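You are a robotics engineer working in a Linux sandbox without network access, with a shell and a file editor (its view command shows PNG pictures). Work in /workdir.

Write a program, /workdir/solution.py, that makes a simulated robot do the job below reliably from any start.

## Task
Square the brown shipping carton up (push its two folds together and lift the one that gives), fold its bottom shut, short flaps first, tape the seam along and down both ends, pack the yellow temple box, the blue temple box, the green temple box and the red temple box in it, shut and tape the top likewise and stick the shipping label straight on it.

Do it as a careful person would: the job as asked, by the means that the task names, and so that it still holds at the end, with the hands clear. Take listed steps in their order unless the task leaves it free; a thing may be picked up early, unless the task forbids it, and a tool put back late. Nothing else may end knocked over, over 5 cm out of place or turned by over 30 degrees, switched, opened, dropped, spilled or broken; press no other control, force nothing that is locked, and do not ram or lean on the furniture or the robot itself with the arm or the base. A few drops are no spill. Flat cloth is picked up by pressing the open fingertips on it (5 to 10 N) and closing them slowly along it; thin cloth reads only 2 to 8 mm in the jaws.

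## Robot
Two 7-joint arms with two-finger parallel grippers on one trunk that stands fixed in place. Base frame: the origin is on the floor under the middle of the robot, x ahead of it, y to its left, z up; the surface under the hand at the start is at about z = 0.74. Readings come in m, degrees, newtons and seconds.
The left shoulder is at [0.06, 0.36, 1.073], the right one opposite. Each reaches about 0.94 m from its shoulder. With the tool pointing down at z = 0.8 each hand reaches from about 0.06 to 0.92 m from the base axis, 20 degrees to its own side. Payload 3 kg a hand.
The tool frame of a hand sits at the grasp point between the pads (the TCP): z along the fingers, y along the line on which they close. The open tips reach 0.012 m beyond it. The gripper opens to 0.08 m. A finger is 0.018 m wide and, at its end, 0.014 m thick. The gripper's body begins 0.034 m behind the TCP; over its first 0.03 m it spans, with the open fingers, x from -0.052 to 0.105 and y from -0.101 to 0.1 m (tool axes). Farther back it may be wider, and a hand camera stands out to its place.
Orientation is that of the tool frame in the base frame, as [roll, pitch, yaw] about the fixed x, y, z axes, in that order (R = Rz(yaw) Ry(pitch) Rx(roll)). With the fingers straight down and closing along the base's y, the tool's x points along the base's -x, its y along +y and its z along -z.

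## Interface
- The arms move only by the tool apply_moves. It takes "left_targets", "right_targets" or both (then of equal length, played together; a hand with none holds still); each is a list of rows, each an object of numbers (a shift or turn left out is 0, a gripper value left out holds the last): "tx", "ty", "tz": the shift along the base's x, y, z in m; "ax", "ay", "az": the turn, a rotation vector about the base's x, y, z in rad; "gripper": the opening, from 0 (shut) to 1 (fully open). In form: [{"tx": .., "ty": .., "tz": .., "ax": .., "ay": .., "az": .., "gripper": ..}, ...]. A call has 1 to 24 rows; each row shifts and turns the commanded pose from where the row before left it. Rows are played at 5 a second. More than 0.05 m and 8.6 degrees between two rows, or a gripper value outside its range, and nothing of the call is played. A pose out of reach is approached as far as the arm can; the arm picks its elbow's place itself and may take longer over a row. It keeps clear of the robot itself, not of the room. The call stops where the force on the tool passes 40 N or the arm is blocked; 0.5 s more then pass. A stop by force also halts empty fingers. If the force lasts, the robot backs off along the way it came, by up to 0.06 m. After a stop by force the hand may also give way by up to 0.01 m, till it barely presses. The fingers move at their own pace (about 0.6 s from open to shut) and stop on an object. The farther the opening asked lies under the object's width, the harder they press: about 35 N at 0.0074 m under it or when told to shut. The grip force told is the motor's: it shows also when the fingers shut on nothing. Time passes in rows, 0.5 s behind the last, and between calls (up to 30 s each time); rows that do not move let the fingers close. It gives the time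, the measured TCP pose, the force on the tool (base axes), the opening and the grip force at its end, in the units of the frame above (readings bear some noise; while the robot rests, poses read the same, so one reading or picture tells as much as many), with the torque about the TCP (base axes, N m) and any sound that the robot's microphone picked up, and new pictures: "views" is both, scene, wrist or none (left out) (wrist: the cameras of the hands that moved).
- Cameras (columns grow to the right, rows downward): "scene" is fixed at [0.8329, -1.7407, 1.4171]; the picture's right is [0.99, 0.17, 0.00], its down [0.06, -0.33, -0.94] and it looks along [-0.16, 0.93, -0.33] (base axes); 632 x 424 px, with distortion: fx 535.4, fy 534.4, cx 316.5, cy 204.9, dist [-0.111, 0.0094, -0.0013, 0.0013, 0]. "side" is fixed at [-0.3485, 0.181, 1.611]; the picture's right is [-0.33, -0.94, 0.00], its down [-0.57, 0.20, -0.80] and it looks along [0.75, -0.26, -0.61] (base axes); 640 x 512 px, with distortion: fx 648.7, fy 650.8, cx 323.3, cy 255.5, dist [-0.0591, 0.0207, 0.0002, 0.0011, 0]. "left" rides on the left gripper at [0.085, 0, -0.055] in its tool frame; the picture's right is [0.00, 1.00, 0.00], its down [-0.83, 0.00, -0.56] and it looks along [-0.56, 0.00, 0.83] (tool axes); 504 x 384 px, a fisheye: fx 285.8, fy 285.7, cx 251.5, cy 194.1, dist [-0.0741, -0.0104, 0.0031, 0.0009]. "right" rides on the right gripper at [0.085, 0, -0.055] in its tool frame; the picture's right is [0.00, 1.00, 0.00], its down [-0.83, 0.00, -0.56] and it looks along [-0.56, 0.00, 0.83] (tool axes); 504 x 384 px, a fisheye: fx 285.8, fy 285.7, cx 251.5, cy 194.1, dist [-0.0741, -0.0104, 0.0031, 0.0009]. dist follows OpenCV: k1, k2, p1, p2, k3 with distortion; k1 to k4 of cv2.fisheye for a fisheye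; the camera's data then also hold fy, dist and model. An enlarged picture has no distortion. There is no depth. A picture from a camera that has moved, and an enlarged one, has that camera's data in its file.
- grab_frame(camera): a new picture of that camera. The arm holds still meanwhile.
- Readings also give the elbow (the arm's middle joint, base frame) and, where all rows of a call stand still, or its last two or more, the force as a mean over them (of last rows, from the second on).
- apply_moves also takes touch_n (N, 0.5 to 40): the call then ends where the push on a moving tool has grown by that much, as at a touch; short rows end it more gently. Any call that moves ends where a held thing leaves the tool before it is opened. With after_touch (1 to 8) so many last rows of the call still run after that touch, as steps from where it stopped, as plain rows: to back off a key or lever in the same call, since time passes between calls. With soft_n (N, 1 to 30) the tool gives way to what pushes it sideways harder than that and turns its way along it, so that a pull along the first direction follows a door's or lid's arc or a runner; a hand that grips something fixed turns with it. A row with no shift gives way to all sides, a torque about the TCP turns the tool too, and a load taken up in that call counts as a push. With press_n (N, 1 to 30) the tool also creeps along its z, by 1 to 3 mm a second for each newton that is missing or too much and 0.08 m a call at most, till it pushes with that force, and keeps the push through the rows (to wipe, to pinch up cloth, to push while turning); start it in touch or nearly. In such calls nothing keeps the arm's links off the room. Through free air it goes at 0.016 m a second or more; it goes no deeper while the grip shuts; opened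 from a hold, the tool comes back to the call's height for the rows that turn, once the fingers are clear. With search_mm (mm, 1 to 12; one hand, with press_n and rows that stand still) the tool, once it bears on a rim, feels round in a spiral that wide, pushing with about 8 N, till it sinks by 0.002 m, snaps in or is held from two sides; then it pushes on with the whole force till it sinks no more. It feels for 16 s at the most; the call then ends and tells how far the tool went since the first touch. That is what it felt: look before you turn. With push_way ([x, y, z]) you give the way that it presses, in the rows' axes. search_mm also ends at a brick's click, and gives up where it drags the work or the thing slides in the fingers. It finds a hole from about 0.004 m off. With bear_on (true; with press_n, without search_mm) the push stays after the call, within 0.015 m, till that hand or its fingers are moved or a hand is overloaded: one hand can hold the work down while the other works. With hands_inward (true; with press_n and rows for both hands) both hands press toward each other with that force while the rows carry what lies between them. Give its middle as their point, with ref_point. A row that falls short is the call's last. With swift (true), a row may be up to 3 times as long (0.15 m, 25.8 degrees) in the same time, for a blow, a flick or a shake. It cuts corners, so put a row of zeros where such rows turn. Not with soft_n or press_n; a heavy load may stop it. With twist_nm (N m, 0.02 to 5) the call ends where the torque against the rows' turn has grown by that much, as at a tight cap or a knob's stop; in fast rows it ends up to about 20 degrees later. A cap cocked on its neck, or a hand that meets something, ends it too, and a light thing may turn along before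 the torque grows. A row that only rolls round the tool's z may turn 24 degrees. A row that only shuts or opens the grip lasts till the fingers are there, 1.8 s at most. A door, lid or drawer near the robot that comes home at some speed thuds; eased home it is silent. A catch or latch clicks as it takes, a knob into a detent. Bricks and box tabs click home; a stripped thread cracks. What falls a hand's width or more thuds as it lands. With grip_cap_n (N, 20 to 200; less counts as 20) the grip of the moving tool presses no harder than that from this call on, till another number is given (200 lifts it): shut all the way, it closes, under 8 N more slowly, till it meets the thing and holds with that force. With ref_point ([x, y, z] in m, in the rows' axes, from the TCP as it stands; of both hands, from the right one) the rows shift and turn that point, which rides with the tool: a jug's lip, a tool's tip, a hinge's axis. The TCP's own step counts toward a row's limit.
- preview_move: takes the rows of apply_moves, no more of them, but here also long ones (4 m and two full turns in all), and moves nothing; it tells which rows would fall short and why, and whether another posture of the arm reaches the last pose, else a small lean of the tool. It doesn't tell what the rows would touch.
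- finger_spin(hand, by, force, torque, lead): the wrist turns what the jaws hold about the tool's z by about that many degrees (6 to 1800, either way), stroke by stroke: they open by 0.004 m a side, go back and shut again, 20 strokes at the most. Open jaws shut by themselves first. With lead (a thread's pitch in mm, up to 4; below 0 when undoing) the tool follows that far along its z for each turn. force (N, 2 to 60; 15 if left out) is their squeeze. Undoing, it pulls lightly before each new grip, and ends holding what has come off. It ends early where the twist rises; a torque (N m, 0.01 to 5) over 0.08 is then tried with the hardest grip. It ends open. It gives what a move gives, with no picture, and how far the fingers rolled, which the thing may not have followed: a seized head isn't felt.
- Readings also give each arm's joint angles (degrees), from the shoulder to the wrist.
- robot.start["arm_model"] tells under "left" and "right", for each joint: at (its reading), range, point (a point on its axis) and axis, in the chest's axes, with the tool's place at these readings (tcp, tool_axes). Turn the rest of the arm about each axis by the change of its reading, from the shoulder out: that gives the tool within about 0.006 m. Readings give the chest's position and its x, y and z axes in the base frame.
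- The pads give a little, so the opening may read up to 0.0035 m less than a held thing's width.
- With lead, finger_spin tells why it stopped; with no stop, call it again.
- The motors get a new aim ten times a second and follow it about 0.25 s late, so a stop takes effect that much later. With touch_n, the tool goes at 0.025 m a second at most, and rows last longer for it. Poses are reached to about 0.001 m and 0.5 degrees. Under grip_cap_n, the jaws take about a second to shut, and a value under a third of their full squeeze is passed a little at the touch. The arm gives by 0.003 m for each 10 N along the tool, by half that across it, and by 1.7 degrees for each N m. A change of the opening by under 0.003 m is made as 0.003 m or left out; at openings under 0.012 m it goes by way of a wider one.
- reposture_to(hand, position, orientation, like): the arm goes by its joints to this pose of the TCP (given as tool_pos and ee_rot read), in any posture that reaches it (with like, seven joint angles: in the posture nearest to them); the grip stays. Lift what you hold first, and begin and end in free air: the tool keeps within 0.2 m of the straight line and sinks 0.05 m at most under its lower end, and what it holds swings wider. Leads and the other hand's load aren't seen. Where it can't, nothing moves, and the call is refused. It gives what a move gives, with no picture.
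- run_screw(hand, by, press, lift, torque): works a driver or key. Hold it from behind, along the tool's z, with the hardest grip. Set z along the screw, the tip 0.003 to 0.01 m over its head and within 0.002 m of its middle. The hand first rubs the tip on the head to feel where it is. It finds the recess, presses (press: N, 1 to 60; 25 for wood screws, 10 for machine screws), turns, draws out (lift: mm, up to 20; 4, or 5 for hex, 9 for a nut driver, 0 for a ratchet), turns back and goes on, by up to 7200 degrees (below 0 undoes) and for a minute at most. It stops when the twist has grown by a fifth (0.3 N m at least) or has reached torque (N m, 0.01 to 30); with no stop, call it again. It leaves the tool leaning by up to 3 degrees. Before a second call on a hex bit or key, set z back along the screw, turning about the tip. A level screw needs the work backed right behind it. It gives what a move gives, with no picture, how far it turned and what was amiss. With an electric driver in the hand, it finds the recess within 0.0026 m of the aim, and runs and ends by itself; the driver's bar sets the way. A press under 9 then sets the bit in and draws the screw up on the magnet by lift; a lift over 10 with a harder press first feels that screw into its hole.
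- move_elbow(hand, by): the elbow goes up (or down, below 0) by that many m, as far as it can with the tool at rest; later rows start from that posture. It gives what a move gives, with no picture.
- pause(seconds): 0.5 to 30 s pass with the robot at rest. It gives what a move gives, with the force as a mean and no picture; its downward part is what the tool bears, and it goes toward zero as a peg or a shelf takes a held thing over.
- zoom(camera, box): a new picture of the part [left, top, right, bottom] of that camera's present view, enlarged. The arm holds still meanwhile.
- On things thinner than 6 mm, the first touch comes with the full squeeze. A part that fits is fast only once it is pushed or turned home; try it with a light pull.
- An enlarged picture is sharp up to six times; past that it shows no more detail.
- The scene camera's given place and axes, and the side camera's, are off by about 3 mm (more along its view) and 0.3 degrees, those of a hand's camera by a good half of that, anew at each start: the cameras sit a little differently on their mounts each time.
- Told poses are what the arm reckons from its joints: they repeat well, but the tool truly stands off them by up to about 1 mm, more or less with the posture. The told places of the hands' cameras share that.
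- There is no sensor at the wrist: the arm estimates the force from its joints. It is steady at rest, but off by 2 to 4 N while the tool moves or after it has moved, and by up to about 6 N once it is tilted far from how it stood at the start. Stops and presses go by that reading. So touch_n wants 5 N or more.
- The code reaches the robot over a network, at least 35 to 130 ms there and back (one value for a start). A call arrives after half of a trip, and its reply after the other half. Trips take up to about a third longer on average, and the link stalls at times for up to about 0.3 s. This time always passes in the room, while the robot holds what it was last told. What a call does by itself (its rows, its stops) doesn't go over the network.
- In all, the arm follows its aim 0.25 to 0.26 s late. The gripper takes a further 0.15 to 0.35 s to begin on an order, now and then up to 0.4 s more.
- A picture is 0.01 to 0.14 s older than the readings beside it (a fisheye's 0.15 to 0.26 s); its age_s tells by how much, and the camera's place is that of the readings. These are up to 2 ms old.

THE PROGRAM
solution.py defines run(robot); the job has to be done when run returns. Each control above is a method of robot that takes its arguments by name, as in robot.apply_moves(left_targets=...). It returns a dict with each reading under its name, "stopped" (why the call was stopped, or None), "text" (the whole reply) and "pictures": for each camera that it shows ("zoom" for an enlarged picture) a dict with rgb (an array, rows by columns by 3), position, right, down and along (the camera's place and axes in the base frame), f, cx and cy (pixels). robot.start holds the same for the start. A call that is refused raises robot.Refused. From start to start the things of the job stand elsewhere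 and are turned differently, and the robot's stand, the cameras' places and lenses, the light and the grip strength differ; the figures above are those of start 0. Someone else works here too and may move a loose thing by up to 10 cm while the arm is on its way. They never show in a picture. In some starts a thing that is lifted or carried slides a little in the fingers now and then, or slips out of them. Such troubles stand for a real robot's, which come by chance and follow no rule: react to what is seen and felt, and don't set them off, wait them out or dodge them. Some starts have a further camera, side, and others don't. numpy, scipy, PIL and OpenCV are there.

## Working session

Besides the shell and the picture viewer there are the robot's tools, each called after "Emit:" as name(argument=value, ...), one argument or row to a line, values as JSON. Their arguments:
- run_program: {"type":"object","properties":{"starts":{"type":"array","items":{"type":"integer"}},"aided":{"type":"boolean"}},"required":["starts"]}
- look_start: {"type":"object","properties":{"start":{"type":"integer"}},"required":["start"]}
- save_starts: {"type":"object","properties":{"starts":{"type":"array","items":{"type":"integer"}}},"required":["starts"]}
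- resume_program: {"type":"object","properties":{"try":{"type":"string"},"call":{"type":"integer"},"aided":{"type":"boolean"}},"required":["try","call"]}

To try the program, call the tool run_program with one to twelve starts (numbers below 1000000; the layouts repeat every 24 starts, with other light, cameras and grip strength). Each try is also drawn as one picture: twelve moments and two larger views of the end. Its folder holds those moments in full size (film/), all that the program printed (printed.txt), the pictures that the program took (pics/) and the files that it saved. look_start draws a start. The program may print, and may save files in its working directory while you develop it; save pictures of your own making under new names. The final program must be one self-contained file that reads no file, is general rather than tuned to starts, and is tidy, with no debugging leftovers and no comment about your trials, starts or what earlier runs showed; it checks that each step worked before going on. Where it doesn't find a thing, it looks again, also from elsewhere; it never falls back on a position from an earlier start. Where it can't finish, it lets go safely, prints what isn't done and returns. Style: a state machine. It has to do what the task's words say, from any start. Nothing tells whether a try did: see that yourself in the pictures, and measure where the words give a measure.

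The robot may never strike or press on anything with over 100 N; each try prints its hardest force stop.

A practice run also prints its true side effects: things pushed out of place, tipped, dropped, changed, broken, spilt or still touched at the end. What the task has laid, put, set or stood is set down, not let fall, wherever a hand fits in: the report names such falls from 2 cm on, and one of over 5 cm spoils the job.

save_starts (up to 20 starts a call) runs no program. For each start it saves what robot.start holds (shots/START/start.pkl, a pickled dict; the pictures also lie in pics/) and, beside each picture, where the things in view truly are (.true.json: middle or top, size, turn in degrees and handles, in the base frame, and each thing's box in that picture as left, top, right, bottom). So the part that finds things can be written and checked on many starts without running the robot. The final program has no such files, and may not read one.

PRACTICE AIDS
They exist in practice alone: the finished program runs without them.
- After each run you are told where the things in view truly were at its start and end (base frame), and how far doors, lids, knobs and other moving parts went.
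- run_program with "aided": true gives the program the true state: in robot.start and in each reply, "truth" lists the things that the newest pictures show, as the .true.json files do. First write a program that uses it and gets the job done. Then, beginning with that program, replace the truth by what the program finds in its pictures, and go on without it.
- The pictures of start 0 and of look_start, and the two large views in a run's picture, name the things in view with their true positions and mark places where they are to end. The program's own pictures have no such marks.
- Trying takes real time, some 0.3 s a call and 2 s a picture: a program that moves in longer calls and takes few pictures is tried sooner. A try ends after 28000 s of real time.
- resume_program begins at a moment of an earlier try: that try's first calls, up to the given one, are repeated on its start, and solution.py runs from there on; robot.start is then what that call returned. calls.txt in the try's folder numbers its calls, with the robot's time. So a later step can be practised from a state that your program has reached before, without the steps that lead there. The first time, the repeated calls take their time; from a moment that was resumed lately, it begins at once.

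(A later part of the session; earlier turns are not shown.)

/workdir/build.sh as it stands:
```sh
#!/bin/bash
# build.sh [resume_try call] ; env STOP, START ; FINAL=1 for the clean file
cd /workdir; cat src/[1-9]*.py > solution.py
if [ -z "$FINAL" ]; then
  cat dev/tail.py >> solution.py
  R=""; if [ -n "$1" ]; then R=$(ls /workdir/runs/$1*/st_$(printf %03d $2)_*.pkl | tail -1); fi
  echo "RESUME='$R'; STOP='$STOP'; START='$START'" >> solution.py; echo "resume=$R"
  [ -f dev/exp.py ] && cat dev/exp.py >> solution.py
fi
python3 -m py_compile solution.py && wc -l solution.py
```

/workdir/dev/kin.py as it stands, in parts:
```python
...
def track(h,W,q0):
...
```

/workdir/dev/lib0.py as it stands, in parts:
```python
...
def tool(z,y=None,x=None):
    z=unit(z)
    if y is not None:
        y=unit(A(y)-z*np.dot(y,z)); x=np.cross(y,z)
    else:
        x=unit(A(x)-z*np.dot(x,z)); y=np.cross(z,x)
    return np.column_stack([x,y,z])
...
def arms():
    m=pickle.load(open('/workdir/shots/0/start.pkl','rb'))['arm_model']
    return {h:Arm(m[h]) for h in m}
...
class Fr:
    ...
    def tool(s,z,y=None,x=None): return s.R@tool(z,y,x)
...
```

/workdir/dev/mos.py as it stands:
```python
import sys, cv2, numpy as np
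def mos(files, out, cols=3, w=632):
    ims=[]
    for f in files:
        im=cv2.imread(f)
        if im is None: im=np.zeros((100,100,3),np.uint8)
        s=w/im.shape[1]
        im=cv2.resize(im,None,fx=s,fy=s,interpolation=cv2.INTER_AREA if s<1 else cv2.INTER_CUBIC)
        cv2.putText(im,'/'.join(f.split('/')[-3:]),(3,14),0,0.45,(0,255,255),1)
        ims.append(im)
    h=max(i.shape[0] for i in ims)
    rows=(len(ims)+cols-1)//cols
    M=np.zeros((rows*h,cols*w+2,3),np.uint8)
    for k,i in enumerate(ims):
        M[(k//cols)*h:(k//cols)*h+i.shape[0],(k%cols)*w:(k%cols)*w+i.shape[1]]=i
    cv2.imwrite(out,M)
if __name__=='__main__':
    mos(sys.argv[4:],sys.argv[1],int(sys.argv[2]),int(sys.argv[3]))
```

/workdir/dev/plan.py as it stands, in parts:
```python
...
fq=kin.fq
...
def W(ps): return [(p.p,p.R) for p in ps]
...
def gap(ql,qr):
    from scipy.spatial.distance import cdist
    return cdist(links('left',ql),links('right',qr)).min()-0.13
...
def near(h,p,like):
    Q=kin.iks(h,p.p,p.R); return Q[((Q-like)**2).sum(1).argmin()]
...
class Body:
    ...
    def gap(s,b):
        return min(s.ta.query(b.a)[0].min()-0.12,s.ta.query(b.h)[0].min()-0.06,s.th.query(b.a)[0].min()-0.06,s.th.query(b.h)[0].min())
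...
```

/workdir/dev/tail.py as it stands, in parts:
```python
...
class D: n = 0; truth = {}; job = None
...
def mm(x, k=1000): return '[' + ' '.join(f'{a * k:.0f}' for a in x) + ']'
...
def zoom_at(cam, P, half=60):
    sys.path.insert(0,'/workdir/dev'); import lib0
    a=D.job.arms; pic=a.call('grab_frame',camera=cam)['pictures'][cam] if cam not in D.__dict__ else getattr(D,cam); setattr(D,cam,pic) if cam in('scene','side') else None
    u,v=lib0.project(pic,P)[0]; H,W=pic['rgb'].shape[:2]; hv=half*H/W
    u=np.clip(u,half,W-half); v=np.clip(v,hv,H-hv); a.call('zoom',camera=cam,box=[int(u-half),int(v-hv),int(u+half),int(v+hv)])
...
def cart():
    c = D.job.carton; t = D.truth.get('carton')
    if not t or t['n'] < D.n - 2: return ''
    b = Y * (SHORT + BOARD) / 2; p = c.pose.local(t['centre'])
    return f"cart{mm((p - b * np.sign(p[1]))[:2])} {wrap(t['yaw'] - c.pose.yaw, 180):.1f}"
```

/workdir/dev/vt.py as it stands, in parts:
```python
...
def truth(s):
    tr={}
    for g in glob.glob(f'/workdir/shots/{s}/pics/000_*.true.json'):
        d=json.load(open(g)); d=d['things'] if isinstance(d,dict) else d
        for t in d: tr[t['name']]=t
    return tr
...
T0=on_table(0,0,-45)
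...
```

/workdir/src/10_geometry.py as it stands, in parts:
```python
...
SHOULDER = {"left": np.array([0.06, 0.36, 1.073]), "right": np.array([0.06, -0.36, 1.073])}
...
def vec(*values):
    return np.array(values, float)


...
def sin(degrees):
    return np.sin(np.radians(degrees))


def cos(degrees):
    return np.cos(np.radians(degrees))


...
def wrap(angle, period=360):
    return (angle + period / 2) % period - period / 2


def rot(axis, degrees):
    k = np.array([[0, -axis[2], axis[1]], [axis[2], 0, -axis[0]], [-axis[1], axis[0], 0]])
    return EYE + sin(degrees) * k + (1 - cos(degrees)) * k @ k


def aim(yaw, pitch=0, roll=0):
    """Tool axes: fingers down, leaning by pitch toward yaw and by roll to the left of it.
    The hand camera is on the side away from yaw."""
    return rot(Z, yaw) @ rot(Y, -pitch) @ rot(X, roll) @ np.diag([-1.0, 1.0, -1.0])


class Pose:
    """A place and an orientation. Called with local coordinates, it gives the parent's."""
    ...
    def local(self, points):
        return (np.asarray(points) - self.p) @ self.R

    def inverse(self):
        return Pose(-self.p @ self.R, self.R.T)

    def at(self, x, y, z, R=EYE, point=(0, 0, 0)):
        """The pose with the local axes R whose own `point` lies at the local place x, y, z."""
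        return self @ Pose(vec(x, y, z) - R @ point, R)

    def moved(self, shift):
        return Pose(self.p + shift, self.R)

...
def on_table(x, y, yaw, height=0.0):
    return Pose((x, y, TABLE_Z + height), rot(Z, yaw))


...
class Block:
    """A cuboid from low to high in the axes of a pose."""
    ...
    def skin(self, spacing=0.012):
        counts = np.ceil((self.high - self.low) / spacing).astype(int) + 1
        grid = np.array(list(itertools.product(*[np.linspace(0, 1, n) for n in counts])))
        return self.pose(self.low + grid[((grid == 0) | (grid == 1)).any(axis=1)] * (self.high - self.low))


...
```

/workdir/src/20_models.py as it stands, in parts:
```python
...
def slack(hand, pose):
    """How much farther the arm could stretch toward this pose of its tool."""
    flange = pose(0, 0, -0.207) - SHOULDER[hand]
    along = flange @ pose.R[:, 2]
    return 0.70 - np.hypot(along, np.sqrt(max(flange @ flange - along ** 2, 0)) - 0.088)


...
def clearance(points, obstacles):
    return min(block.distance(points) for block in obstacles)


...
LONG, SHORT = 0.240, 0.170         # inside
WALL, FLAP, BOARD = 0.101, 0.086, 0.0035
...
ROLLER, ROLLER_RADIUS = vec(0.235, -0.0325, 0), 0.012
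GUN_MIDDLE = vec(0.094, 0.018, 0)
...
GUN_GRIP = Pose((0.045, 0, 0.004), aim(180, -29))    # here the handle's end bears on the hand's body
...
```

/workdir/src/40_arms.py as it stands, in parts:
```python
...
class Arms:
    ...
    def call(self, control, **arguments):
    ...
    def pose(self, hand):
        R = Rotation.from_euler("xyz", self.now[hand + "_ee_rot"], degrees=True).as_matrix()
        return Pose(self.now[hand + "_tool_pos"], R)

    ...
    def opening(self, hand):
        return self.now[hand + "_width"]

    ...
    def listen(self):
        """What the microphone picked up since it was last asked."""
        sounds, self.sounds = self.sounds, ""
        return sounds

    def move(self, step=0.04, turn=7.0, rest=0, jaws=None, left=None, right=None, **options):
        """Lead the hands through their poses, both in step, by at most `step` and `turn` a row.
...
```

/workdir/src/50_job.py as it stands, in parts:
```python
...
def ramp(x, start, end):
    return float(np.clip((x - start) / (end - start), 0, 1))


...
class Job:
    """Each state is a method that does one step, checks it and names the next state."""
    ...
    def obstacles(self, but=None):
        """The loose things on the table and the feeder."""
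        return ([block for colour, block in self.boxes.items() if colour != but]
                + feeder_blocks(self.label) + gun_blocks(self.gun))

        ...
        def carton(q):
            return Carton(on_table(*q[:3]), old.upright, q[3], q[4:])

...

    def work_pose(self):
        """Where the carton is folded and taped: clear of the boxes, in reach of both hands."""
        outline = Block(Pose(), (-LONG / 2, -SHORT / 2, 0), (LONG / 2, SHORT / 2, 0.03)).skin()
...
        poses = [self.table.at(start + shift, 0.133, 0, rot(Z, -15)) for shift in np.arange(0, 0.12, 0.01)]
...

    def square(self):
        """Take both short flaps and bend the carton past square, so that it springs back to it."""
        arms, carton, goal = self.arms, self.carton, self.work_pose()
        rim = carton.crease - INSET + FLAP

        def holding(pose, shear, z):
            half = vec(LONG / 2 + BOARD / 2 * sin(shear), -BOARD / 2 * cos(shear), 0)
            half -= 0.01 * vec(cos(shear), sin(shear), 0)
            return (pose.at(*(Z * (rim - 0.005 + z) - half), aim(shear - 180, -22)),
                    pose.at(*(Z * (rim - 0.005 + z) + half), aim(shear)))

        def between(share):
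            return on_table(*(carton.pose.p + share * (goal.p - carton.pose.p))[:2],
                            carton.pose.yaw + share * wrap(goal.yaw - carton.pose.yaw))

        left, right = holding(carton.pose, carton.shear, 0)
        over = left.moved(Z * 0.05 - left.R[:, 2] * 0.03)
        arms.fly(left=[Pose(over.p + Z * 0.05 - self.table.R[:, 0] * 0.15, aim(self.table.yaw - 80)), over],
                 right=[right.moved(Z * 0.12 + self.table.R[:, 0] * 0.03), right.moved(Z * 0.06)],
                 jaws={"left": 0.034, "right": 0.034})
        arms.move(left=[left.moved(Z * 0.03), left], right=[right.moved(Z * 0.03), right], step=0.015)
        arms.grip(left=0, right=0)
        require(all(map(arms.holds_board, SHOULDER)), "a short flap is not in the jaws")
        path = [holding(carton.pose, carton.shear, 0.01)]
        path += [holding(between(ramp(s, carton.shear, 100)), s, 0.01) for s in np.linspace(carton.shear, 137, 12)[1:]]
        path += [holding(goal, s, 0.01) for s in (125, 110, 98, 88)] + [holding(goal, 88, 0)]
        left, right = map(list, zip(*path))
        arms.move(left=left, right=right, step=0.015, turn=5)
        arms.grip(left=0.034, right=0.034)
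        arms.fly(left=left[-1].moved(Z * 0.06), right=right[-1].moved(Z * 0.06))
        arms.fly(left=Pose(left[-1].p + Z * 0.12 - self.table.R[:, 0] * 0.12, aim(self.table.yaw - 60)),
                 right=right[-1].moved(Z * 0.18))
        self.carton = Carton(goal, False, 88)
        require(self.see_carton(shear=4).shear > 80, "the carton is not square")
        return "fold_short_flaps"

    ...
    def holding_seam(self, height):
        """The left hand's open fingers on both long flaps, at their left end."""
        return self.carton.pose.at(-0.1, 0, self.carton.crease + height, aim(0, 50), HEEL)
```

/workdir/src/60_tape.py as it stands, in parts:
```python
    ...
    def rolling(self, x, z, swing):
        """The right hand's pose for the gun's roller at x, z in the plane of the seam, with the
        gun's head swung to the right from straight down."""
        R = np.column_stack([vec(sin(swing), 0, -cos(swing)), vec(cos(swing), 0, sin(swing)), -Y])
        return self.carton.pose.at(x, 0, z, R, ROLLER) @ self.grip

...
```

```bash
cd /workdir; cat runs/043_start3/log.txt | cut -c1-200; grep "^3[3-6] " runs/039_start3/log.txt | cut -c1-200; ls runs/043_start3/film; python3 dev/mos.py dev/m.png 2 640 $(ls runs/043_start3/film/* | tail -2)
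```

```text
32 apply_moves t=60.2 l[588 -166 1082] F[0 -0 -2] w34.0 q[26 27 26 88 -29 51 -137] r[743 -341 1064] F[-0 -0 3] w33.3 q[-17 26 23 85 -11 71 26]  
33 apply_moves t=61.9 l[598 -170 1004] F[-1 2 -2] w34.0 q[27 33 23 90 -33 43 -133] r[743 -341 1003] F[-1 -1 0] w33.3 q[-16 29 22 90 -12 63 27]  
34 apply_moves t=63.3 l[598 -170 1004] F[-0 1 -2] w3.2 q[27 33 23 90 -33 43 -133] r[743 -341 1003] F[-2 -1 -0] w3.4 q[-17 29 22 90 -12 63 27]  
35 apply_moves t=68.5 l[566 -109 1014] F[0 -2 -4] w3.2 q[42 36 9 75 -24 83 -53] r[682 -338 1012] F[2 1 1] w4.1 q[-32 20 37 106 -14 59 -65]  
33 apply_moves t=61.7 l[598 -170 1004] F[-1 0 -1] w34.0 q[27 33 23 89 -33 44 -133] r[743 -341 1003] F[-1 -2 1] w33.3 q[-16 29 22 91 -11 63 27]  
34 apply_moves t=62.9 l[598 -170 1004] F[-0 -1 -1] w3.2 q[27 33 23 89 -33 43 -133] r[743 -340 1003] F[-2 -1 0] w3.4 q[-16 29 22 91 -11 63 27]  
35 apply_moves t=69.3 l[607 -129 1014] F[-1 -0 -3] w3.2 q[26 52 41 56 -49 94 -53] r[702 -368 1013] F[2 -0 0] w3.4 q[-32 23 35 101 -15 60 -58]  
36 apply_moves t=72.0 l[613 -134 1005] F[-1 1 0] w3.2 q[12 45 49 80 -58 71 -86] r[695 -363 1004] F[1 -1 2] w3.4 q[-26 21 28 104 -11 58 -15]  
00_55s.png
01_55s.png
02_60s.png
03_60s.png
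04_60s.png
05_60s.png
06_69s.png
07_69s.png
08_69s.png
09_69s.png
10_69s.png
11_69s.png
```

View /workdir/runs/043_start3/film.png

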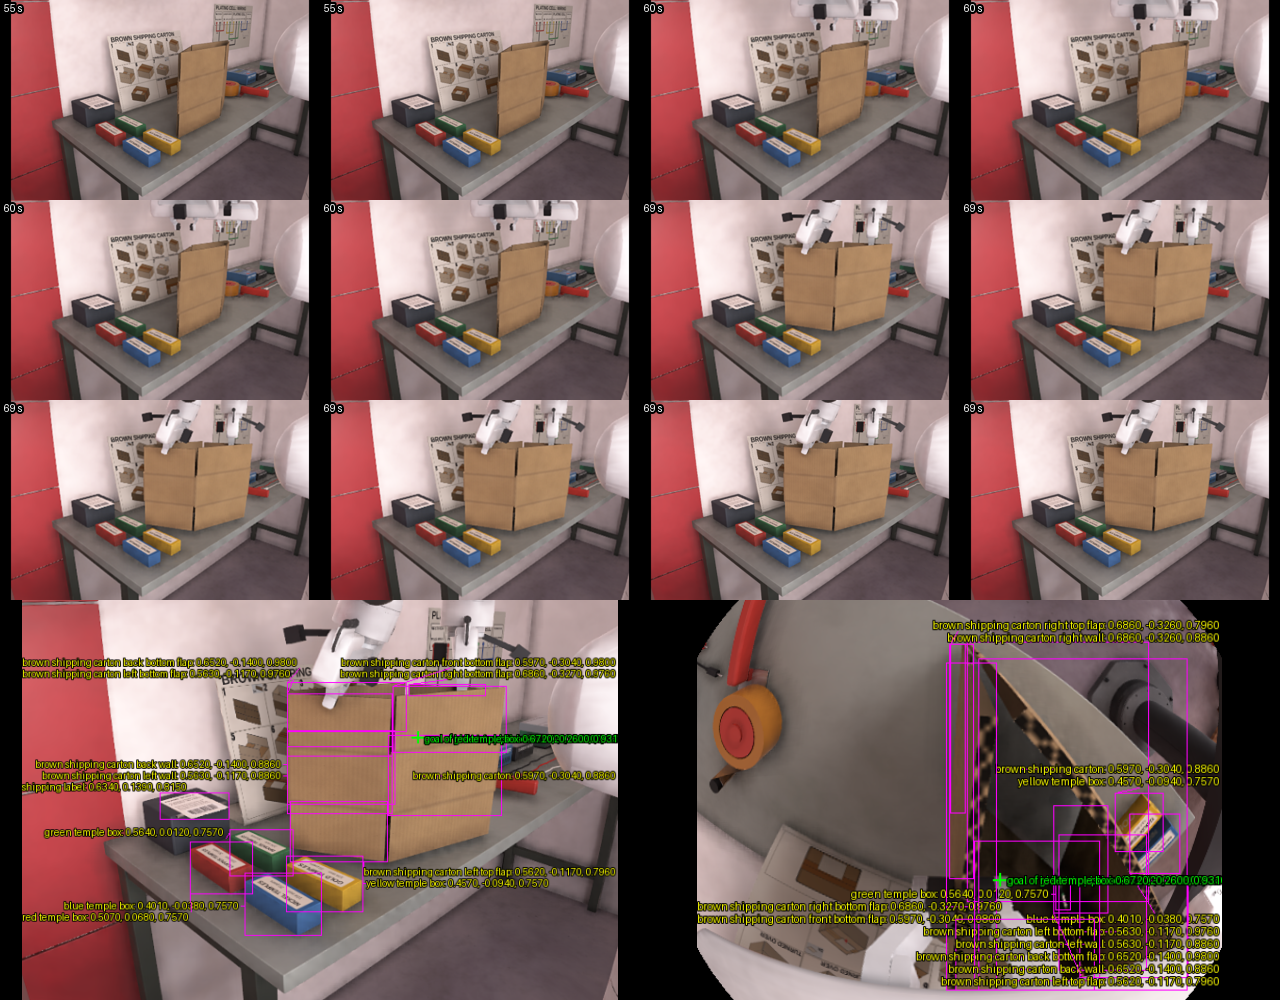

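```bash
cd /workdir; cat > dev/g8.py <<'E'
exec(open("/workdir/dev/plan.py").read())
for ql,qr in(([42,36,9,75,-24,83,-53],[-32,20,37,106,-14,59,-65]),([26,52,41,56,-49,94,-53],[-32,23,35,101,-15,60,-58])):
    a,b=Body('left',vec(*ql),0.003),Body('right',vec(*qr),0.003)
    print(a.ta.query(b.a)[0].min()-0.12,a.ta.query(b.h)[0].min()-0.06,a.th.query(b.a)[0].min()-0.06,a.th.query(b.h)[0].min())
rim=0.269
def holding(pose, shear, z, ll, lr):
    half = vec(LONG / 2 + BOARD / 2 * sin(shear), -BOARD / 2 * cos(shear), 0)
    half -= 0.01 * vec(cos(shear), sin(shear), 0)
    return (pose.at(*(Z * (rim - 0.005 + z) - half), aim(shear - 180, -ll)), pose.at(*(Z * (rim - 0.005 + z) + half), aim(shear,lr)))
for edge,u0,uc in((0.15,0.65,0.6),(0.05,0.72,0.63),(0.15,0.73,0.67)):
  for ll,lr in((22,0),(22,10),(15,10),(10,10)):
    c=T0.at(u0,edge+0.15,0); g=T0.at(uc,edge+0.133,0,rot(Z,-15))
    path=[holding(on_table(*(c.p+ramp(s,30,100)*(g.p-c.p))[:2],c.yaw+ramp(s,30,100)*wrap(g.yaw-c.yaw)),s,0.01,ll,lr) for s in np.linspace(30,137,12)]
    L,R=zip(*path); ml,PL=kin.track('left',W(L),near('left',L[0],vec(27,33,23,90,-33,43,-133))) if slack('left',L[0])>0 else (-1,[]); mr,PR=kin.track('right',W(R),near('right',R[0],vec(-17,29,22,90,-12,63,27)))
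    print(edge,u0,ll,lr,f"slack{min(slack('left',p) for p in L)*1000:.0f} {min(slack('right',p) for p in R)*1000:.0f} m{ml:.0f} {mr:.0f}",f"gap{Body('left',PL[-1],0.003).gap(Body('right',PR[-1],0.003))*1000:.0f} {fq(PL[-1])} {fq(PR[-1])}" if ml>0 and mr>0 else '')
E
python3 dev/g8.py
```

```text
0.06451748920821387 0.07778457205235081 0.04831633197199313 0.07492982758621623
0.06873176595029637 0.07591399237212171 0.055781317372709416 0.07193554192780707
0.15 0.65 22 0 slack37 83 m27 44 gap40 [41 38 10 72 -24 85 -48] [-27 19 32 106 -11 59 -68]
0.15 0.65 22 10 slack37 119 m27 54 gap63 [41 38 10 72 -24 85 -48] [-34 18 37 108 -2 54 -75]
0.15 0.65 15 10 slack51 119 m33 54 gap93 [42 34 6 78 -16 78 -51] [-34 18 37 108 -2 54 -75]
0.15 0.65 10 10 slack55 119 m34 54 gap113 [44 31 2 81 -10 73 -54] [-34 18 37 108 -2 54 -75]
0.05 0.72 22 0 slack-5 98 m3 48 gap17 [45 53 23 48 -33 99 -41] [-31 9 25 116 -5 55 -81]
0.05 0.72 22 10 slack-5 136 m3 51 gap39 [45 53 23 48 -33 99 -41] [-41 10 33 117 6 54 -89]
0.05 0.72 15 10 slack-7 136 m-1 51 
0.05 0.72 10 10 slack-21 136 m-1 51 
0.15 0.73 22 0 slack-31 28 m-1 23 
0.15 0.73 22 10 slack-31 65 m-1 38 
0.15 0.73 15 10 slack-17 65 m-1 38 
0.15 0.73 10 10 slack-24 65 m-1 38 
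```

```bash
cd /workdir
python3 - <<'E'
s=open('src/50_job.py').read()
a=s.index("        def holding(pose, shear, z):"); b=s.index("        over = left.moved(Z * 0.05 - left.R")
s=s[:a]+'''        def holding(pose, shear, z, offset):
            across = vec(cos(shear), sin(shear), 0)
            half = vec(LONG / 2 + BOARD / 2 * sin(shear), -BOARD / 2 * cos(shear), 0) - 0.01 * across
            middle = Z * (rim - 0.005 + z) - offset * across
            return pose.at(*(middle - half), aim(shear - 180, -19)), pose.at(*(middle + half), aim(shear, 10))

        offset = next(e for e in np.arange(0, 0.06, 0.01)
                      if slack("left", holding(carton.pose, carton.shear, 0.045, e)[0]) > 0.012 or e > 0.045)
        aloft = self.work_pose(obstacles=False).at(-offset, 0.01, 0)

        def holding_between(a, b, share, shear, z=0.045):
            pose = on_table(*(a.p + share * (b.p - a.p))[:2], a.yaw + share * wrap(b.yaw - a.yaw))
            return holding(pose, shear, z, offset)

        left, right = holding(carton.pose, carton.shear, 0, offset)
'''+s[b:]
a=s.index("        path = [holding(carton.pose, carton.shear, 0.01)]"); b=s.index("        left, right = map(list, zip(*path))\n        arms.move(left=left, right=right, step=0.015, turn=5)")
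s=s[:a]+'''        path = [holding_between(carton.pose, aloft, ramp(s, carton.shear, 90), s)
                for s in np.linspace(carton.shear, 137, 12)]
        path += [holding_between(aloft, goal, ramp(s, 115, 88), s) for s in (125, 110, 98, 88)]
        path += [holding(goal, 88, z, offset) for z in (0.008, 0)]
'''+s[b:]
s=s.replace("self.work_pose(obstacles=False)","self.work_poses()[0]")
a=s.index("    def work_pose(self):"); b=s.index("    def square(self):")
s=s[:a]+'''    def work_poses(self):
        """Places for folding and taping, the best for both hands' reach first."""
        start = self.table.local(SHOULDER["left"])[0] + 0.81
        return [self.table.at(start + shift, 0.133, 0, rot(Z, -15)) for shift in np.arange(0, 0.12, 0.01)]

    def work_pose(self):
        outline = Block(Pose(), (-LONG / 2, -SHORT / 2, 0), (LONG / 2, SHORT / 2, 0.03)).skin()
        poses = self.work_poses()
        return next((pose for pose in poses if clearance(pose(outline), self.obstacles()) > 0.018), poses[-1])

'''+s[b:]
open('src/50_job.py','w').write(s)
E
./build.sh 038 31
```

```text
resume=/workdir/runs/038_start3/st_031_square.pkl
1156 solution.py
```

Emit:
resume_program(
  try="038_start3",
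  call=31,
  aided=true,
)

```text
start 3: the program ran to its end; ended at 224 s after 73 calls; force stops 0; side effects: ship carton back bottom is still touched; ship gun is still touched; picture: runs/044_start3/film.png
truly, at the start (base frame, m): brown shipping carton middle [0.645, -0.168, 0.742], turned -45.0 degrees; yellow temple box middle [0.457, -0.094, 0.757], turned 47.0 degrees; brown shipping carton inside top [0.613, -0.2, 0.828], turned -45.0 degrees; blue temple box middle [0.401, -0.038, 0.757], turned 43.0 degrees; green temple box middle [0.564, 0.012, 0.757], turned 46.0 degrees; red temple box middle [0.507, 0.068, 0.757], turned 43.0 degrees; shipping label middle [0.634, 0.139, 0.815], turned -45.0 degrees; label feeder middle [0.653, 0.158, 0.777], turned -45.0 degrees; brown shipping carton left bottom flap middle [0.556, -0.207, 0.749], turned to 0.0 degrees (shut 90.0, open 0.0); brown shipping carton front bottom flap middle [0.578, -0.235, 0.742], turned to 0.0 degrees (shut 90.0, open 0.0); brown shipping carton left wall middle [0.62, -0.144, 0.749], turned to 2.0 degrees (shut 90.0, open 0.0); brown shipping carton back bottom flap middle [0.699, -0.355, 0.752], turned to 0.0 degrees (shut 90.0, open 0.0); brown shipping carton left top flap middle [0.684, -0.08, 0.749], turned to 0.0 degrees (shut 90.0, open 0.0); brown shipping carton front top flap middle [0.711, -0.102, 0.742], turned to 0.0 degrees (shut 90.0, open 0.0); brown shipping carton right bottom flap middle [0.726, -0.377, 0.745], turned to -0.0 degrees (shut 90.0, open 0.0); brown shipping carton back wall middle [0.765, -0.289, 0.752], turned to 178.0 degrees (shut 90.0, open 0.0)
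truly, at the end (base frame, m): brown shipping carton middle [0.557, -0.282, 0.877], turned -63.0 degrees; yellow temple box middle [0.457, -0.094, 0.757], turned 47.0 degrees; brown shipping carton inside top [0.634, -0.241, 0.921], turned -63.0 degrees; blue temple box middle [0.401, -0.038, 0.757], turned 43.0 degrees; green temple box middle [0.564, 0.012, 0.757], turned 46.0 degrees; red temple box middle [0.507, 0.068, 0.757], turned 43.0 degrees; shipping label middle [0.634, 0.139, 0.815], turned -45.0 degrees; red tape gun middle [0.578, -0.152, 1.087], turned -62.0 degrees; brown shipping carton left bottom flap middle [0.598, -0.175, 0.923], turned to 90.0 degrees (shut 90.0, open 0.0); brown shipping carton back bottom flap middle [0.675, -0.227, 0.927], turned to 90.3 degrees (shut 90.0, open 0.0); brown shipping carton left wall middle [0.579, -0.136, 0.876], turned to 87.7 degrees (shut 90.0, open 0.0); brown shipping carton back wall middle [0.714, -0.207, 0.877], turned to 92.3 degrees (shut 90.0, open 0.0); brown shipping carton front bottom flap middle [0.595, -0.262, 0.927], turned to 90.1 degrees (shut 90.0, open 0.0); brown shipping carton left top flap middle [0.579, -0.136, 0.786], turned to -1.1 degrees (shut 90.0, open 0.0); brown shipping carton right bottom flap middle [0.673, -0.313, 0.924], turned to 90.0 degrees (shut 90.0, open 0.0); brown shipping carton back top flap middle [0.712, -0.208, 0.783], turned to 2.4 degrees (shut 90.0, open 0.0)
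truly, parts that move: brown shipping carton left bottom flap turns from 90 (shut) to 0 (open) degrees: 0 at the start, -0.3 to 130.6 on the way, 90 at the end; brown shipping carton front bottom flap turns from 90 (shut) to 0 (open) degrees: 0 at the start, -1.4 to 90.3 on the way, 90.1 at the end; brown shipping carton left wall turns from 90 (shut) to 0 (open) degrees: 2 at the start, 2 to 131.1 on the way, 87.7 at the end; brown shipping carton back bottom flap turns from 90 (shut) to 0 (open) degrees: 0 at the start, -1.4 to 90.3 on the way, 90.3 at the end; brown shipping carton left top flap turns from 90 (shut) to 0 (open) degrees: 0 at the start, -1.3 to 0 on the way, -1.1 at the end; brown shipping carton front top flap turns from 90 (shut) to 0 (open) degrees: 0 at the start, -2.7 to 1.7 on the way, -1.8 at the end; brown shipping carton right bottom flap turns from 90 (shut) to 0 (open) degrees: -0 at the start, -0.1 to 131.6 on the way, 90 at the end; brown shipping carton back wall turns from 90 (shut) to 0 (open) degrees: 178 at the start, 48.9 to 178 on the way, 92.3 at the end
31 square t=55 real=0
  42 see d[-1 1] y-60.7 sh88 fl[0 0 2 3] s0.60 err[3 -1] 0.7 Lw88 
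42 fold_short_flaps t=80 real=34
  51 see d[10 -5] y-59.9 sh88 fl[1 69 0 3] s0.67 err[3 -1] 0.9 Lw88 Rb68 
  60 see d[-12 5] y-59.5 sh88 fl[-1 69 -0 70] s0.63 err[3 -2] 0.5 Lb67 Lw88 Rb68 
60 fold_long_flaps t=121 real=74
72 take_gun t=152 real=101
  74 gun y54 moved[3 2 0] slack-67 s0.48 
  80 gun y26 moved[-22 23 0] slack16 s0.55 
  86 inhand d[-1 0 0] piv-3.4 s0.60 w22.0 grip22 err h[-1 0 -3] c[-2 -0 1]
86 bring_gun t=177 real=134
89 tape_seam t=192 real=156
  94 [60 197]18 Kb90 Fb90 Ft-2 Lb90 Lw88 Rb90  l[-101 0 203] F[-3 -0 18] w48 e10 r[30 -5 391] F[3 2 4] w22 e3
     [-14 -23 -20]                                                                                            rip, rip    [-89 48 100 132 -110 21 46] cart[-1 2] 1.5
94 tape_on t=205 real=174
  96 off Kb90 Kt4 Fb90 Ft-2 Lb90 Lw88 Rb90  l[-121 81 242] F[-2 -1 -2] w0 e2 r[30 -5 391] F[2 0 5] w22 e3
  99 0.002 Kb90 Fb90 Lb90 Lw88 Rb90  l[-54 78 206] F[-2 -2 7] w0 e5
  100 -0.002 Kb90 Fb90 Lb90 Lw88 Rb90  l[-54 78 205] F[-3 -2 12] w0 e7
  101 -0.005 Kb90 Fb90 Lb90 Lw88 Rb90  l[-54 78 204] F[-4 -2 15] w0 e10
  103 [0 197]25 Kb90 Fb90 Lb90 Lw88 Rb90  l[-54 79 205] F[-5 -1 18] w0 e11 r[-52 -6 386] F[1 0 3] w22 e3
     [10 -51 -21]    snap, rip     rip, rip, rip  [-87 45 108 138 -117 32 57] cart[20 -5] -3.5
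104 TROUBLE stopped in row 19 (left hand): the arm was blocked (hand on something outside); the commanded pose is now the measured one ['tape_on:1033', 'roll:1024', 'move:579']
  104  Kb90 Kt2 Fb90 Lb90 Lw88 Rb90  l[-55 85 206] F[1 -2 2] w0 e15 r[-122 -6 378] F[3 1 -2] w22 e0
```

```bash
cd /workdir; tail -16 runs/044_start3/log.txt | cut -c1-230; ls runs/044_start3/pics/*.png | tail -5; python3 - <<'E'
import cv2,glob,numpy as np
fs=sorted(glob.glob('runs/044_start3/pics/*scene.png'))[-3:]
ims=[cv2.imread(f) for f in fs]; print(ims[0].shape)
cv2.imwrite('dev/m.png',np.hstack([cv2.resize(i[20:280,200:460],None,fx=2,fy=2) for i in ims]))
E
```

```text
89 reposture_to t=192.3 r[730 -413 1140] F[2 -0 -5] w22.0 q[-85 70 94 116 -70 27 -1]  
90 apply_moves t=194.3 l[570 -132 943] F[-2 2 18] w48.4 q[45 29 4 104 110 8 -120] r[702 -366 1066] F[2 -2 -5] w21.8 q[-84 65 84 123 -86 15 14]  
91 apply_moves t=199.6 r[676 -320 1131] F[4 -3 -1] w22.8 q[-88 55 93 127 -90 17 24] rip, rip 
92 apply_moves t=200.6 r[670 -312 1133] F[4 -2 1] w23.0 q[-88 53 94 127 -94 16 28]  
93 apply_moves t=204.6 r[632 -248 1131] F[3 -2 4] w22.0 q[-89 48 100 132 -110 21 46]  
94 grab_frame t=None   
95 apply_moves t=206.7 l[629 -74 982] F[-2 1 -2] w0.0 q[38 25 2 107 89 15 -102]  
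96 grab_frame t=None   
97 reposture_to t=210.0 l[661 -133 969] F[-1 1 -1] w0.0 q[-0 57 53 73 -16 55 -122] snap, rip 
98 apply_moves t=211.3 l[660 -134 947] F[-1 -0 -1] w0.0 q[0 59 52 74 -17 54 -122]  
99 apply_moves t=212.6 l[661 -133 946] F[-2 0 7] w0.0 q[0 59 52 74 -17 53 -122]  
100 apply_moves t=214.0 l[661 -133 944] F[-3 2 12] w0.0 q[0 59 52 74 -17 53 -122]  
101 apply_moves t=215.3 l[661 -133 944] F[-4 2 15] w0.0 q[0 59 52 74 -17 53 -122]  
102 apply_moves t=219.7 r[590 -177 1126] F[1 -1 3] w22.0 q[-87 45 108 138 -117 32 57] rip, rip, rip 
103 grab_frame t=None   
104 apply_moves t=224.1 r[555 -118 1118] F[2 -2 -2] w22.0 q[-83 40 115 142 -120 45 65] rip, rip stopped in row 19 (left hand): the arm was blocked (hand on something outside); the commanded pose is now the measured one
runs/044_start3/pics/107_right.png
runs/044_start3/pics/112_right.png
runs/044_start3/pics/123_scene.png
runs/044_start3/pics/125_scene.png
runs/044_start3/pics/133_scene.png
(424, 632, 3)
```

View /workdir/runs/044_start3/film.png

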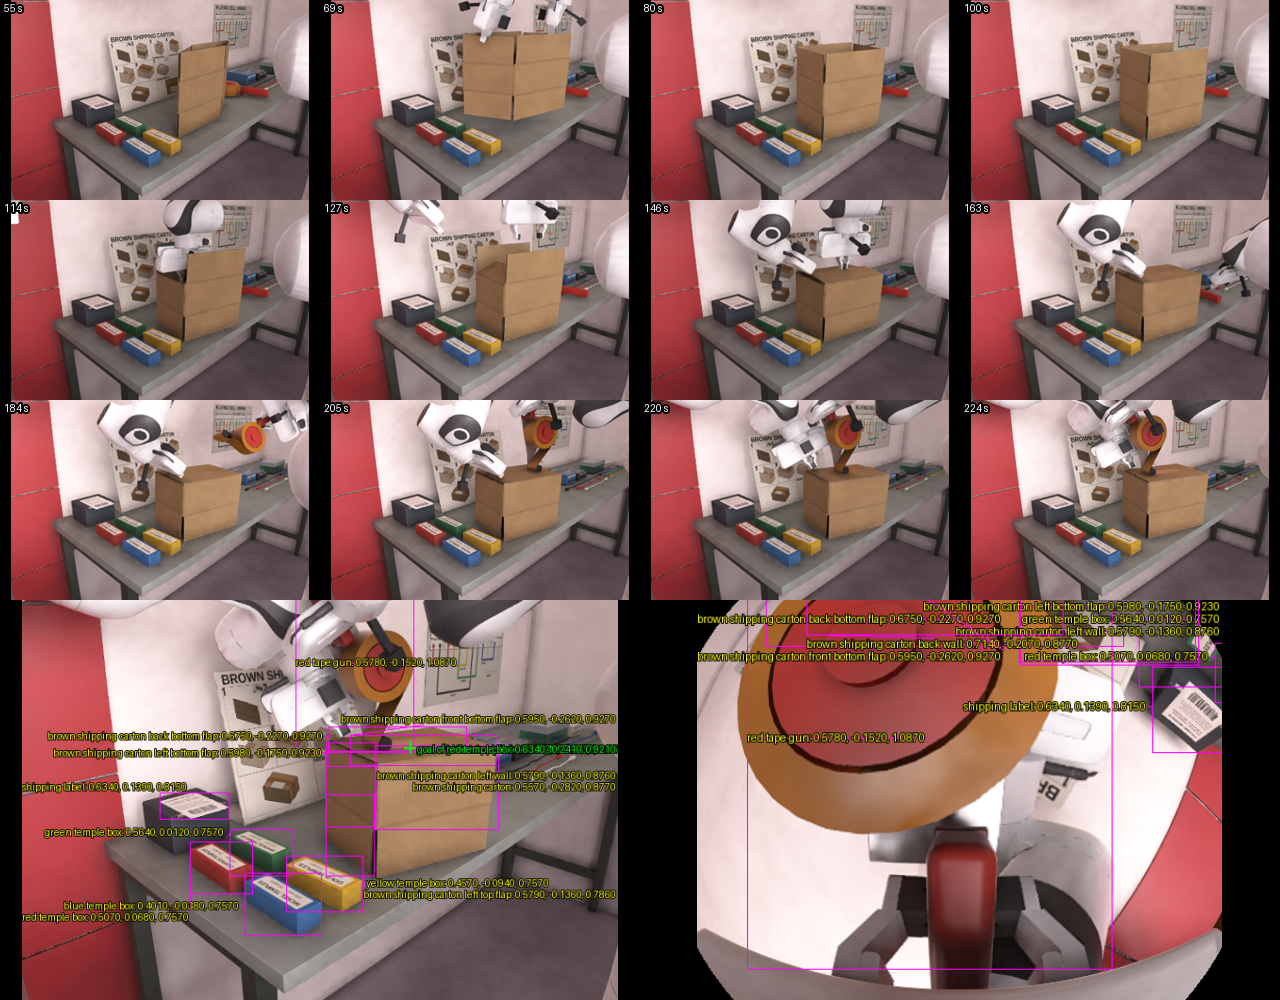

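```bash
cd /workdir; cat > dev/exp.py <<'E'
def tape_seam(self):
    arms, carton = self.arms, self.carton
    wall, top, low = LONG / 2 + BOARD + ROLLER_RADIUS, carton.top + ROLLER_RADIUS, carton.top - 0.055
    def roll(*path):
        for p in path:
            arms.move(right=self.rolling(*p), step=0.005, rest=2)
            a = arms; K = carton.pose
            print(D.n, mm(p[:2]), p[2], 'F', mm(a.now['right_mean force'] @ K.R, 10), 'M', mm(a.now['right_moment'] @ K.R, 100), f"w{a.opening('right')*1000:.1f}", a.listen().strip())
    arms.move(left=self.holding_seam(-0.009), right=[self.rolling(wall + 0.03, low, 2), self.rolling(wall + 0.006, low, 2)], step=0.02)
    roll((wall+0.005,low,2))
    arms.move(right=[self.rolling(*p) for p in ((wall - 0.012, low, 2), (wall - 0.012, carton.top - 0.004, 2), (wall - 0.016, top - 0.006, 5), (wall - 0.03, top - 0.004, 10))], step=0.005)
    print(arms.listen())
    roll((0.1, top - 0.004, 10), (0.09, top - 0.004, 13), (0.08, top - 0.004, 15))
    zoom_at('scene', carton.pose(0.1, 0, 0.17), 60); zoom_at('side', carton.pose(0.1, 0, 0.17), 80)
    roll((0.08, top - 0.006, 15), (0.08, top - 0.008, 15), (0.07, top - 0.008, 15), (0.06, top - 0.008, 18), (0.05, top - 0.008, 20))
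    zoom_at('scene', carton.pose(0.1, 0, 0.17), 60); zoom_at('side', carton.pose(0.1, 0, 0.17), 80)
    return 'x'
Job.tape_seam = tape_seam
E
./build.sh 044 89
```

```text
resume=/workdir/runs/044_start3/st_089_tape_seam.pkl
1174 solution.py
```

Emit:
resume_program(
  try="044_start3",
  call=89,
)

```text
start 3: the program ran to its end; ended at 215 s after 18 calls; force stops 0; side effects: ship carton back bottom is still touched; ship carton front bottom is still touched; ship gun is still touched; picture: runs/045_start3/film.png
truly, at the start (base frame, m): brown shipping carton middle [0.645, -0.168, 0.742], turned -45.0 degrees; yellow temple box middle [0.457, -0.094, 0.757], turned 47.0 degrees; brown shipping carton inside top [0.613, -0.2, 0.828], turned -45.0 degrees; blue temple box middle [0.401, -0.038, 0.757], turned 43.0 degrees; green temple box middle [0.564, 0.012, 0.757], turned 46.0 degrees; red temple box middle [0.507, 0.068, 0.757], turned 43.0 degrees; shipping label middle [0.634, 0.139, 0.815], turned -45.0 degrees; label feeder middle [0.653, 0.158, 0.777], turned -45.0 degrees; brown shipping carton left bottom flap middle [0.556, -0.207, 0.749], turned to 0.0 degrees (shut 90.0, open 0.0); brown shipping carton front bottom flap middle [0.578, -0.235, 0.742], turned to 0.0 degrees (shut 90.0, open 0.0); brown shipping carton left wall middle [0.62, -0.144, 0.749], turned to 2.0 degrees (shut 90.0, open 0.0); brown shipping carton back bottom flap middle [0.699, -0.355, 0.752], turned to 0.0 degrees (shut 90.0, open 0.0); brown shipping carton left top flap middle [0.684, -0.08, 0.749], turned to 0.0 degrees (shut 90.0, open 0.0); brown shipping carton front top flap middle [0.711, -0.102, 0.742], turned to 0.0 degrees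 (shut 90.0, open 0.0); brown shipping carton right bottom flap middle [0.726, -0.377, 0.745], turned to -0.0 degrees (shut 90.0, open 0.0); brown shipping carton back wall middle [0.765, -0.289, 0.752], turned to 178.0 degrees (shut 90.0, open 0.0)
truly, at the end (base frame, m): brown shipping carton middle [0.549, -0.262, 0.876], turned -59.0 degrees; yellow temple box middle [0.457, -0.094, 0.757], turned 47.0 degrees; brown shipping carton inside top [0.623, -0.216, 0.921], turned -59.0 degrees; blue temple box middle [0.401, -0.038, 0.757], turned 43.0 degrees; green temple box middle [0.564, 0.012, 0.757], turned 46.0 degrees; red temple box middle [0.507, 0.068, 0.757], turned 43.0 degrees; shipping label middle [0.634, 0.139, 0.815], turned -45.0 degrees; brown shipping carton left bottom flap middle [0.582, -0.153, 0.923], turned to 90.0 degrees (shut 90.0, open 0.0); brown shipping carton left wall middle [0.561, -0.115, 0.876], turned to 87.8 degrees (shut 90.0, open 0.0); red tape gun middle [0.645, -0.263, 1.09], turned -69.0 degrees; brown shipping carton front bottom flap middle [0.585, -0.239, 0.927], turned to 90.3 degrees (shut 90.0, open 0.0); brown shipping carton back bottom flap middle [0.663, -0.199, 0.927], turned to 90.3 degrees (shut 90.0, open 0.0); brown shipping carton back wall middle [0.7, -0.176, 0.876], turned to 92.2 degrees (shut 90.0, open 0.0); brown shipping carton left top flap middle [0.56, -0.114, 0.786], turned to -1.1 degrees (shut 90.0, open 0.0); brown shipping carton right bottom flap middle [0.667, -0.285, 0.923], turned to 90.0 degrees (shut 90.0, open 0.0); brown shipping carton front top flap middle [0.547, -0.262, 0.783], turned to -1.9 degrees (shut 90.0, open 0.0)
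truly, parts that move: brown shipping carton left bottom flap turns from 90 (shut) to 0 (open) degrees: 0 at the start, -0.3 to 130.6 on the way, 90 at the end; brown shipping carton front bottom flap turns from 90 (shut) to 0 (open) degrees: 0 at the start, -1.4 to 90.3 on the way, 90.3 at the end; brown shipping carton left wall turns from 90 (shut) to 0 (open) degrees: 2 at the start, 2 to 131.1 on the way, 87.8 at the end; brown shipping carton back bottom flap turns from 90 (shut) to 0 (open) degrees: 0 at the start, -1.4 to 90.3 on the way, 90.3 at the end; brown shipping carton left top flap turns from 90 (shut) to 0 (open) degrees: 0 at the start, -1.3 to 0 on the way, -1.1 at the end; brown shipping carton front top flap turns from 90 (shut) to 0 (open) degrees: 0 at the start, -2.7 to 1.7 on the way, -1.9 at the end; brown shipping carton right bottom flap turns from 90 (shut) to 0 (open) degrees: -0 at the start, -0.1 to 131.6 on the way, 90 at the end; brown shipping carton back wall turns from 90 (shut) to 0 (open) degrees: 178 at the start, 48.9 to 178 on the way, 92.2 at the end
89 tape_seam t=192 real=0
91 [140 134] 2 F [22 6 -49] M [-14 6 -11] w22.0 
 rip, rip 
94 [100 197] 10 F [11 6 33] M [-22 -18 -25] w22.0 
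95 [90 197] 13 F [14 14 35] M [-14 -16 -31] w22.0 
96 [80 197] 15 F [18 6 23] M [1 -26 -18] w22.0 
101 [80 195] 15 F [7 -3 82] M [-10 -28 -20] w22.0 
102 [80 193] 15 F [-1 -2 131] M [1 -39 -23] w22.0 
103 [70 193] 15 F [13 0 110] M [3 -77 -34] w22.4 
104 [60 193] 18 F [25 14 81] M [0 -77 -14] w22.5 
105 [50 193] 20 F [32 30 85] M [-21 -85 -8] w22.5 
107 end x real=37
```

```bash
cd /workdir; python3 dev/mos.py dev/m.png 2 640 runs/045_start3/pics/*zoom.png
```

```text
(no output)
```

View /workdir/dev/m.png

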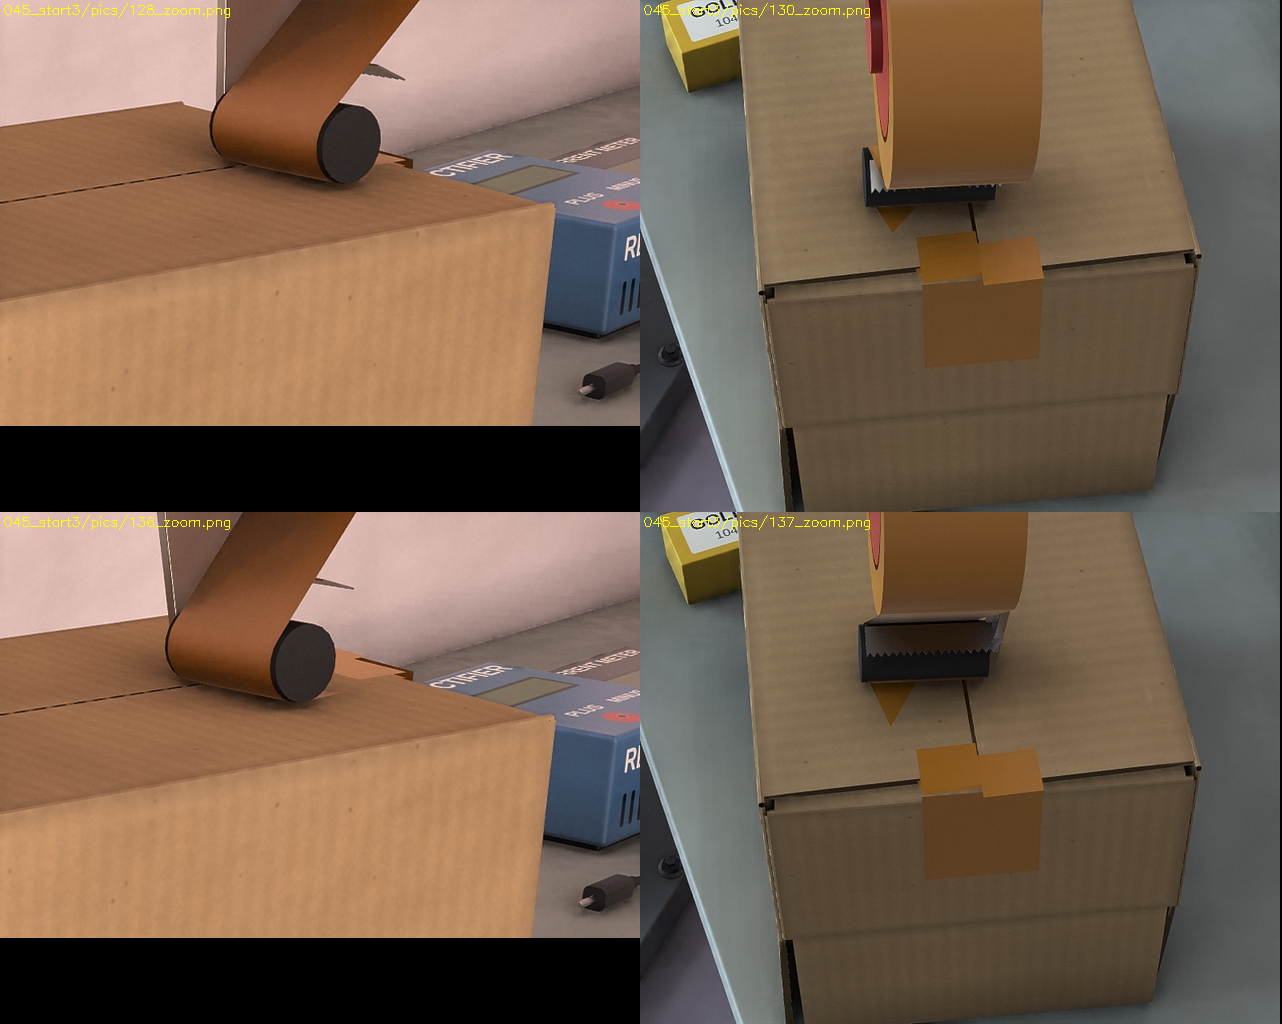

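```bash
cd /workdir
cat > dev/exp.py <<'E'
def seat(self):
    a=self.arms; pic=a.call('grab_frame',camera='right')['pictures']['right']; t=D.truth.get('red tape gun'); tool=a.pose('right')
    g=cv2.cvtColor(pic['rgb'],cv2.COLOR_RGB2LAB)[...,1].astype(np.float32)
    if not hasattr(D,'tmpl'): D.tmpl=g[40:150,120:290].copy()
    r=cv2.matchTemplate(cv2.resize(g[20:170,100:310],None,fx=4,fy=4,interpolation=cv2.INTER_CUBIC),cv2.resize(D.tmpl,None,fx=4,fy=4,interpolation=cv2.INTER_CUBIC),cv2.TM_CCOEFF_NORMED); y,x=np.unravel_index(r.argmax(),r.shape)
    G=tool@GUN_GRIP.inverse()
    return f"px[{x/4-20:.1f} {y/4-20:.1f}] h{mm(G.local(t['handles'][0]))} c{mm(G.local(t['centre'])-GUN_MIDDLE)} y{t['yaw']}"
def tape_seam(self):
    arms, carton = self.arms, self.carton
    wall, top, low = LONG / 2 + BOARD + ROLLER_RADIUS, carton.top + ROLLER_RADIUS, carton.top - 0.055
    def roll(*path):
        for p in path:
            arms.move(right=self.rolling(*p), step=0.004, rest=2)
            a = arms; K = carton.pose
            print(D.n, mm(p[:2]), p[2], 'F', mm(a.now['right_mean force'] @ K.R, 10), 'M', mm(a.now['right_moment'] @ K.R, 100), f"w{a.opening('right')*1000:.1f}", a.listen().strip(), seat(self), cart())
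    G=10
    arms.move(left=self.holding_seam(-0.009), right=[self.rolling(wall + 0.03, low, G), self.rolling(wall + 0.008, low, G)], step=0.02)
    roll(*[(wall+d,low,G) for d in (0.006,0.002,0,-0.002,-0.004,-0.006)])
    roll((wall-0.006,low+0.025,G),(wall-0.006,carton.top-0.002,G))
    zoom_at('side', carton.pose(0.1, 0, 0.17), 80)
    roll(*[(wall-ROLLER_RADIUS+0.012*cos(t)-0.006*cos(t), carton.top+0.012*sin(t)-0.004*sin(t),G) for t in (30,60,90)], (0.11,top-0.004,G), (0.09,top-0.004,15),(0.07,top-0.004,20))
    zoom_at('scene', carton.pose(0.1, 0, 0.17), 60); zoom_at('side', carton.pose(0.1, 0, 0.17), 80)
    return 'x'
Job.tape_seam = tape_seam
E
./build.sh 044 89
```

```text
resume=/workdir/runs/044_start3/st_089_tape_seam.pkl
1180 solution.py
```

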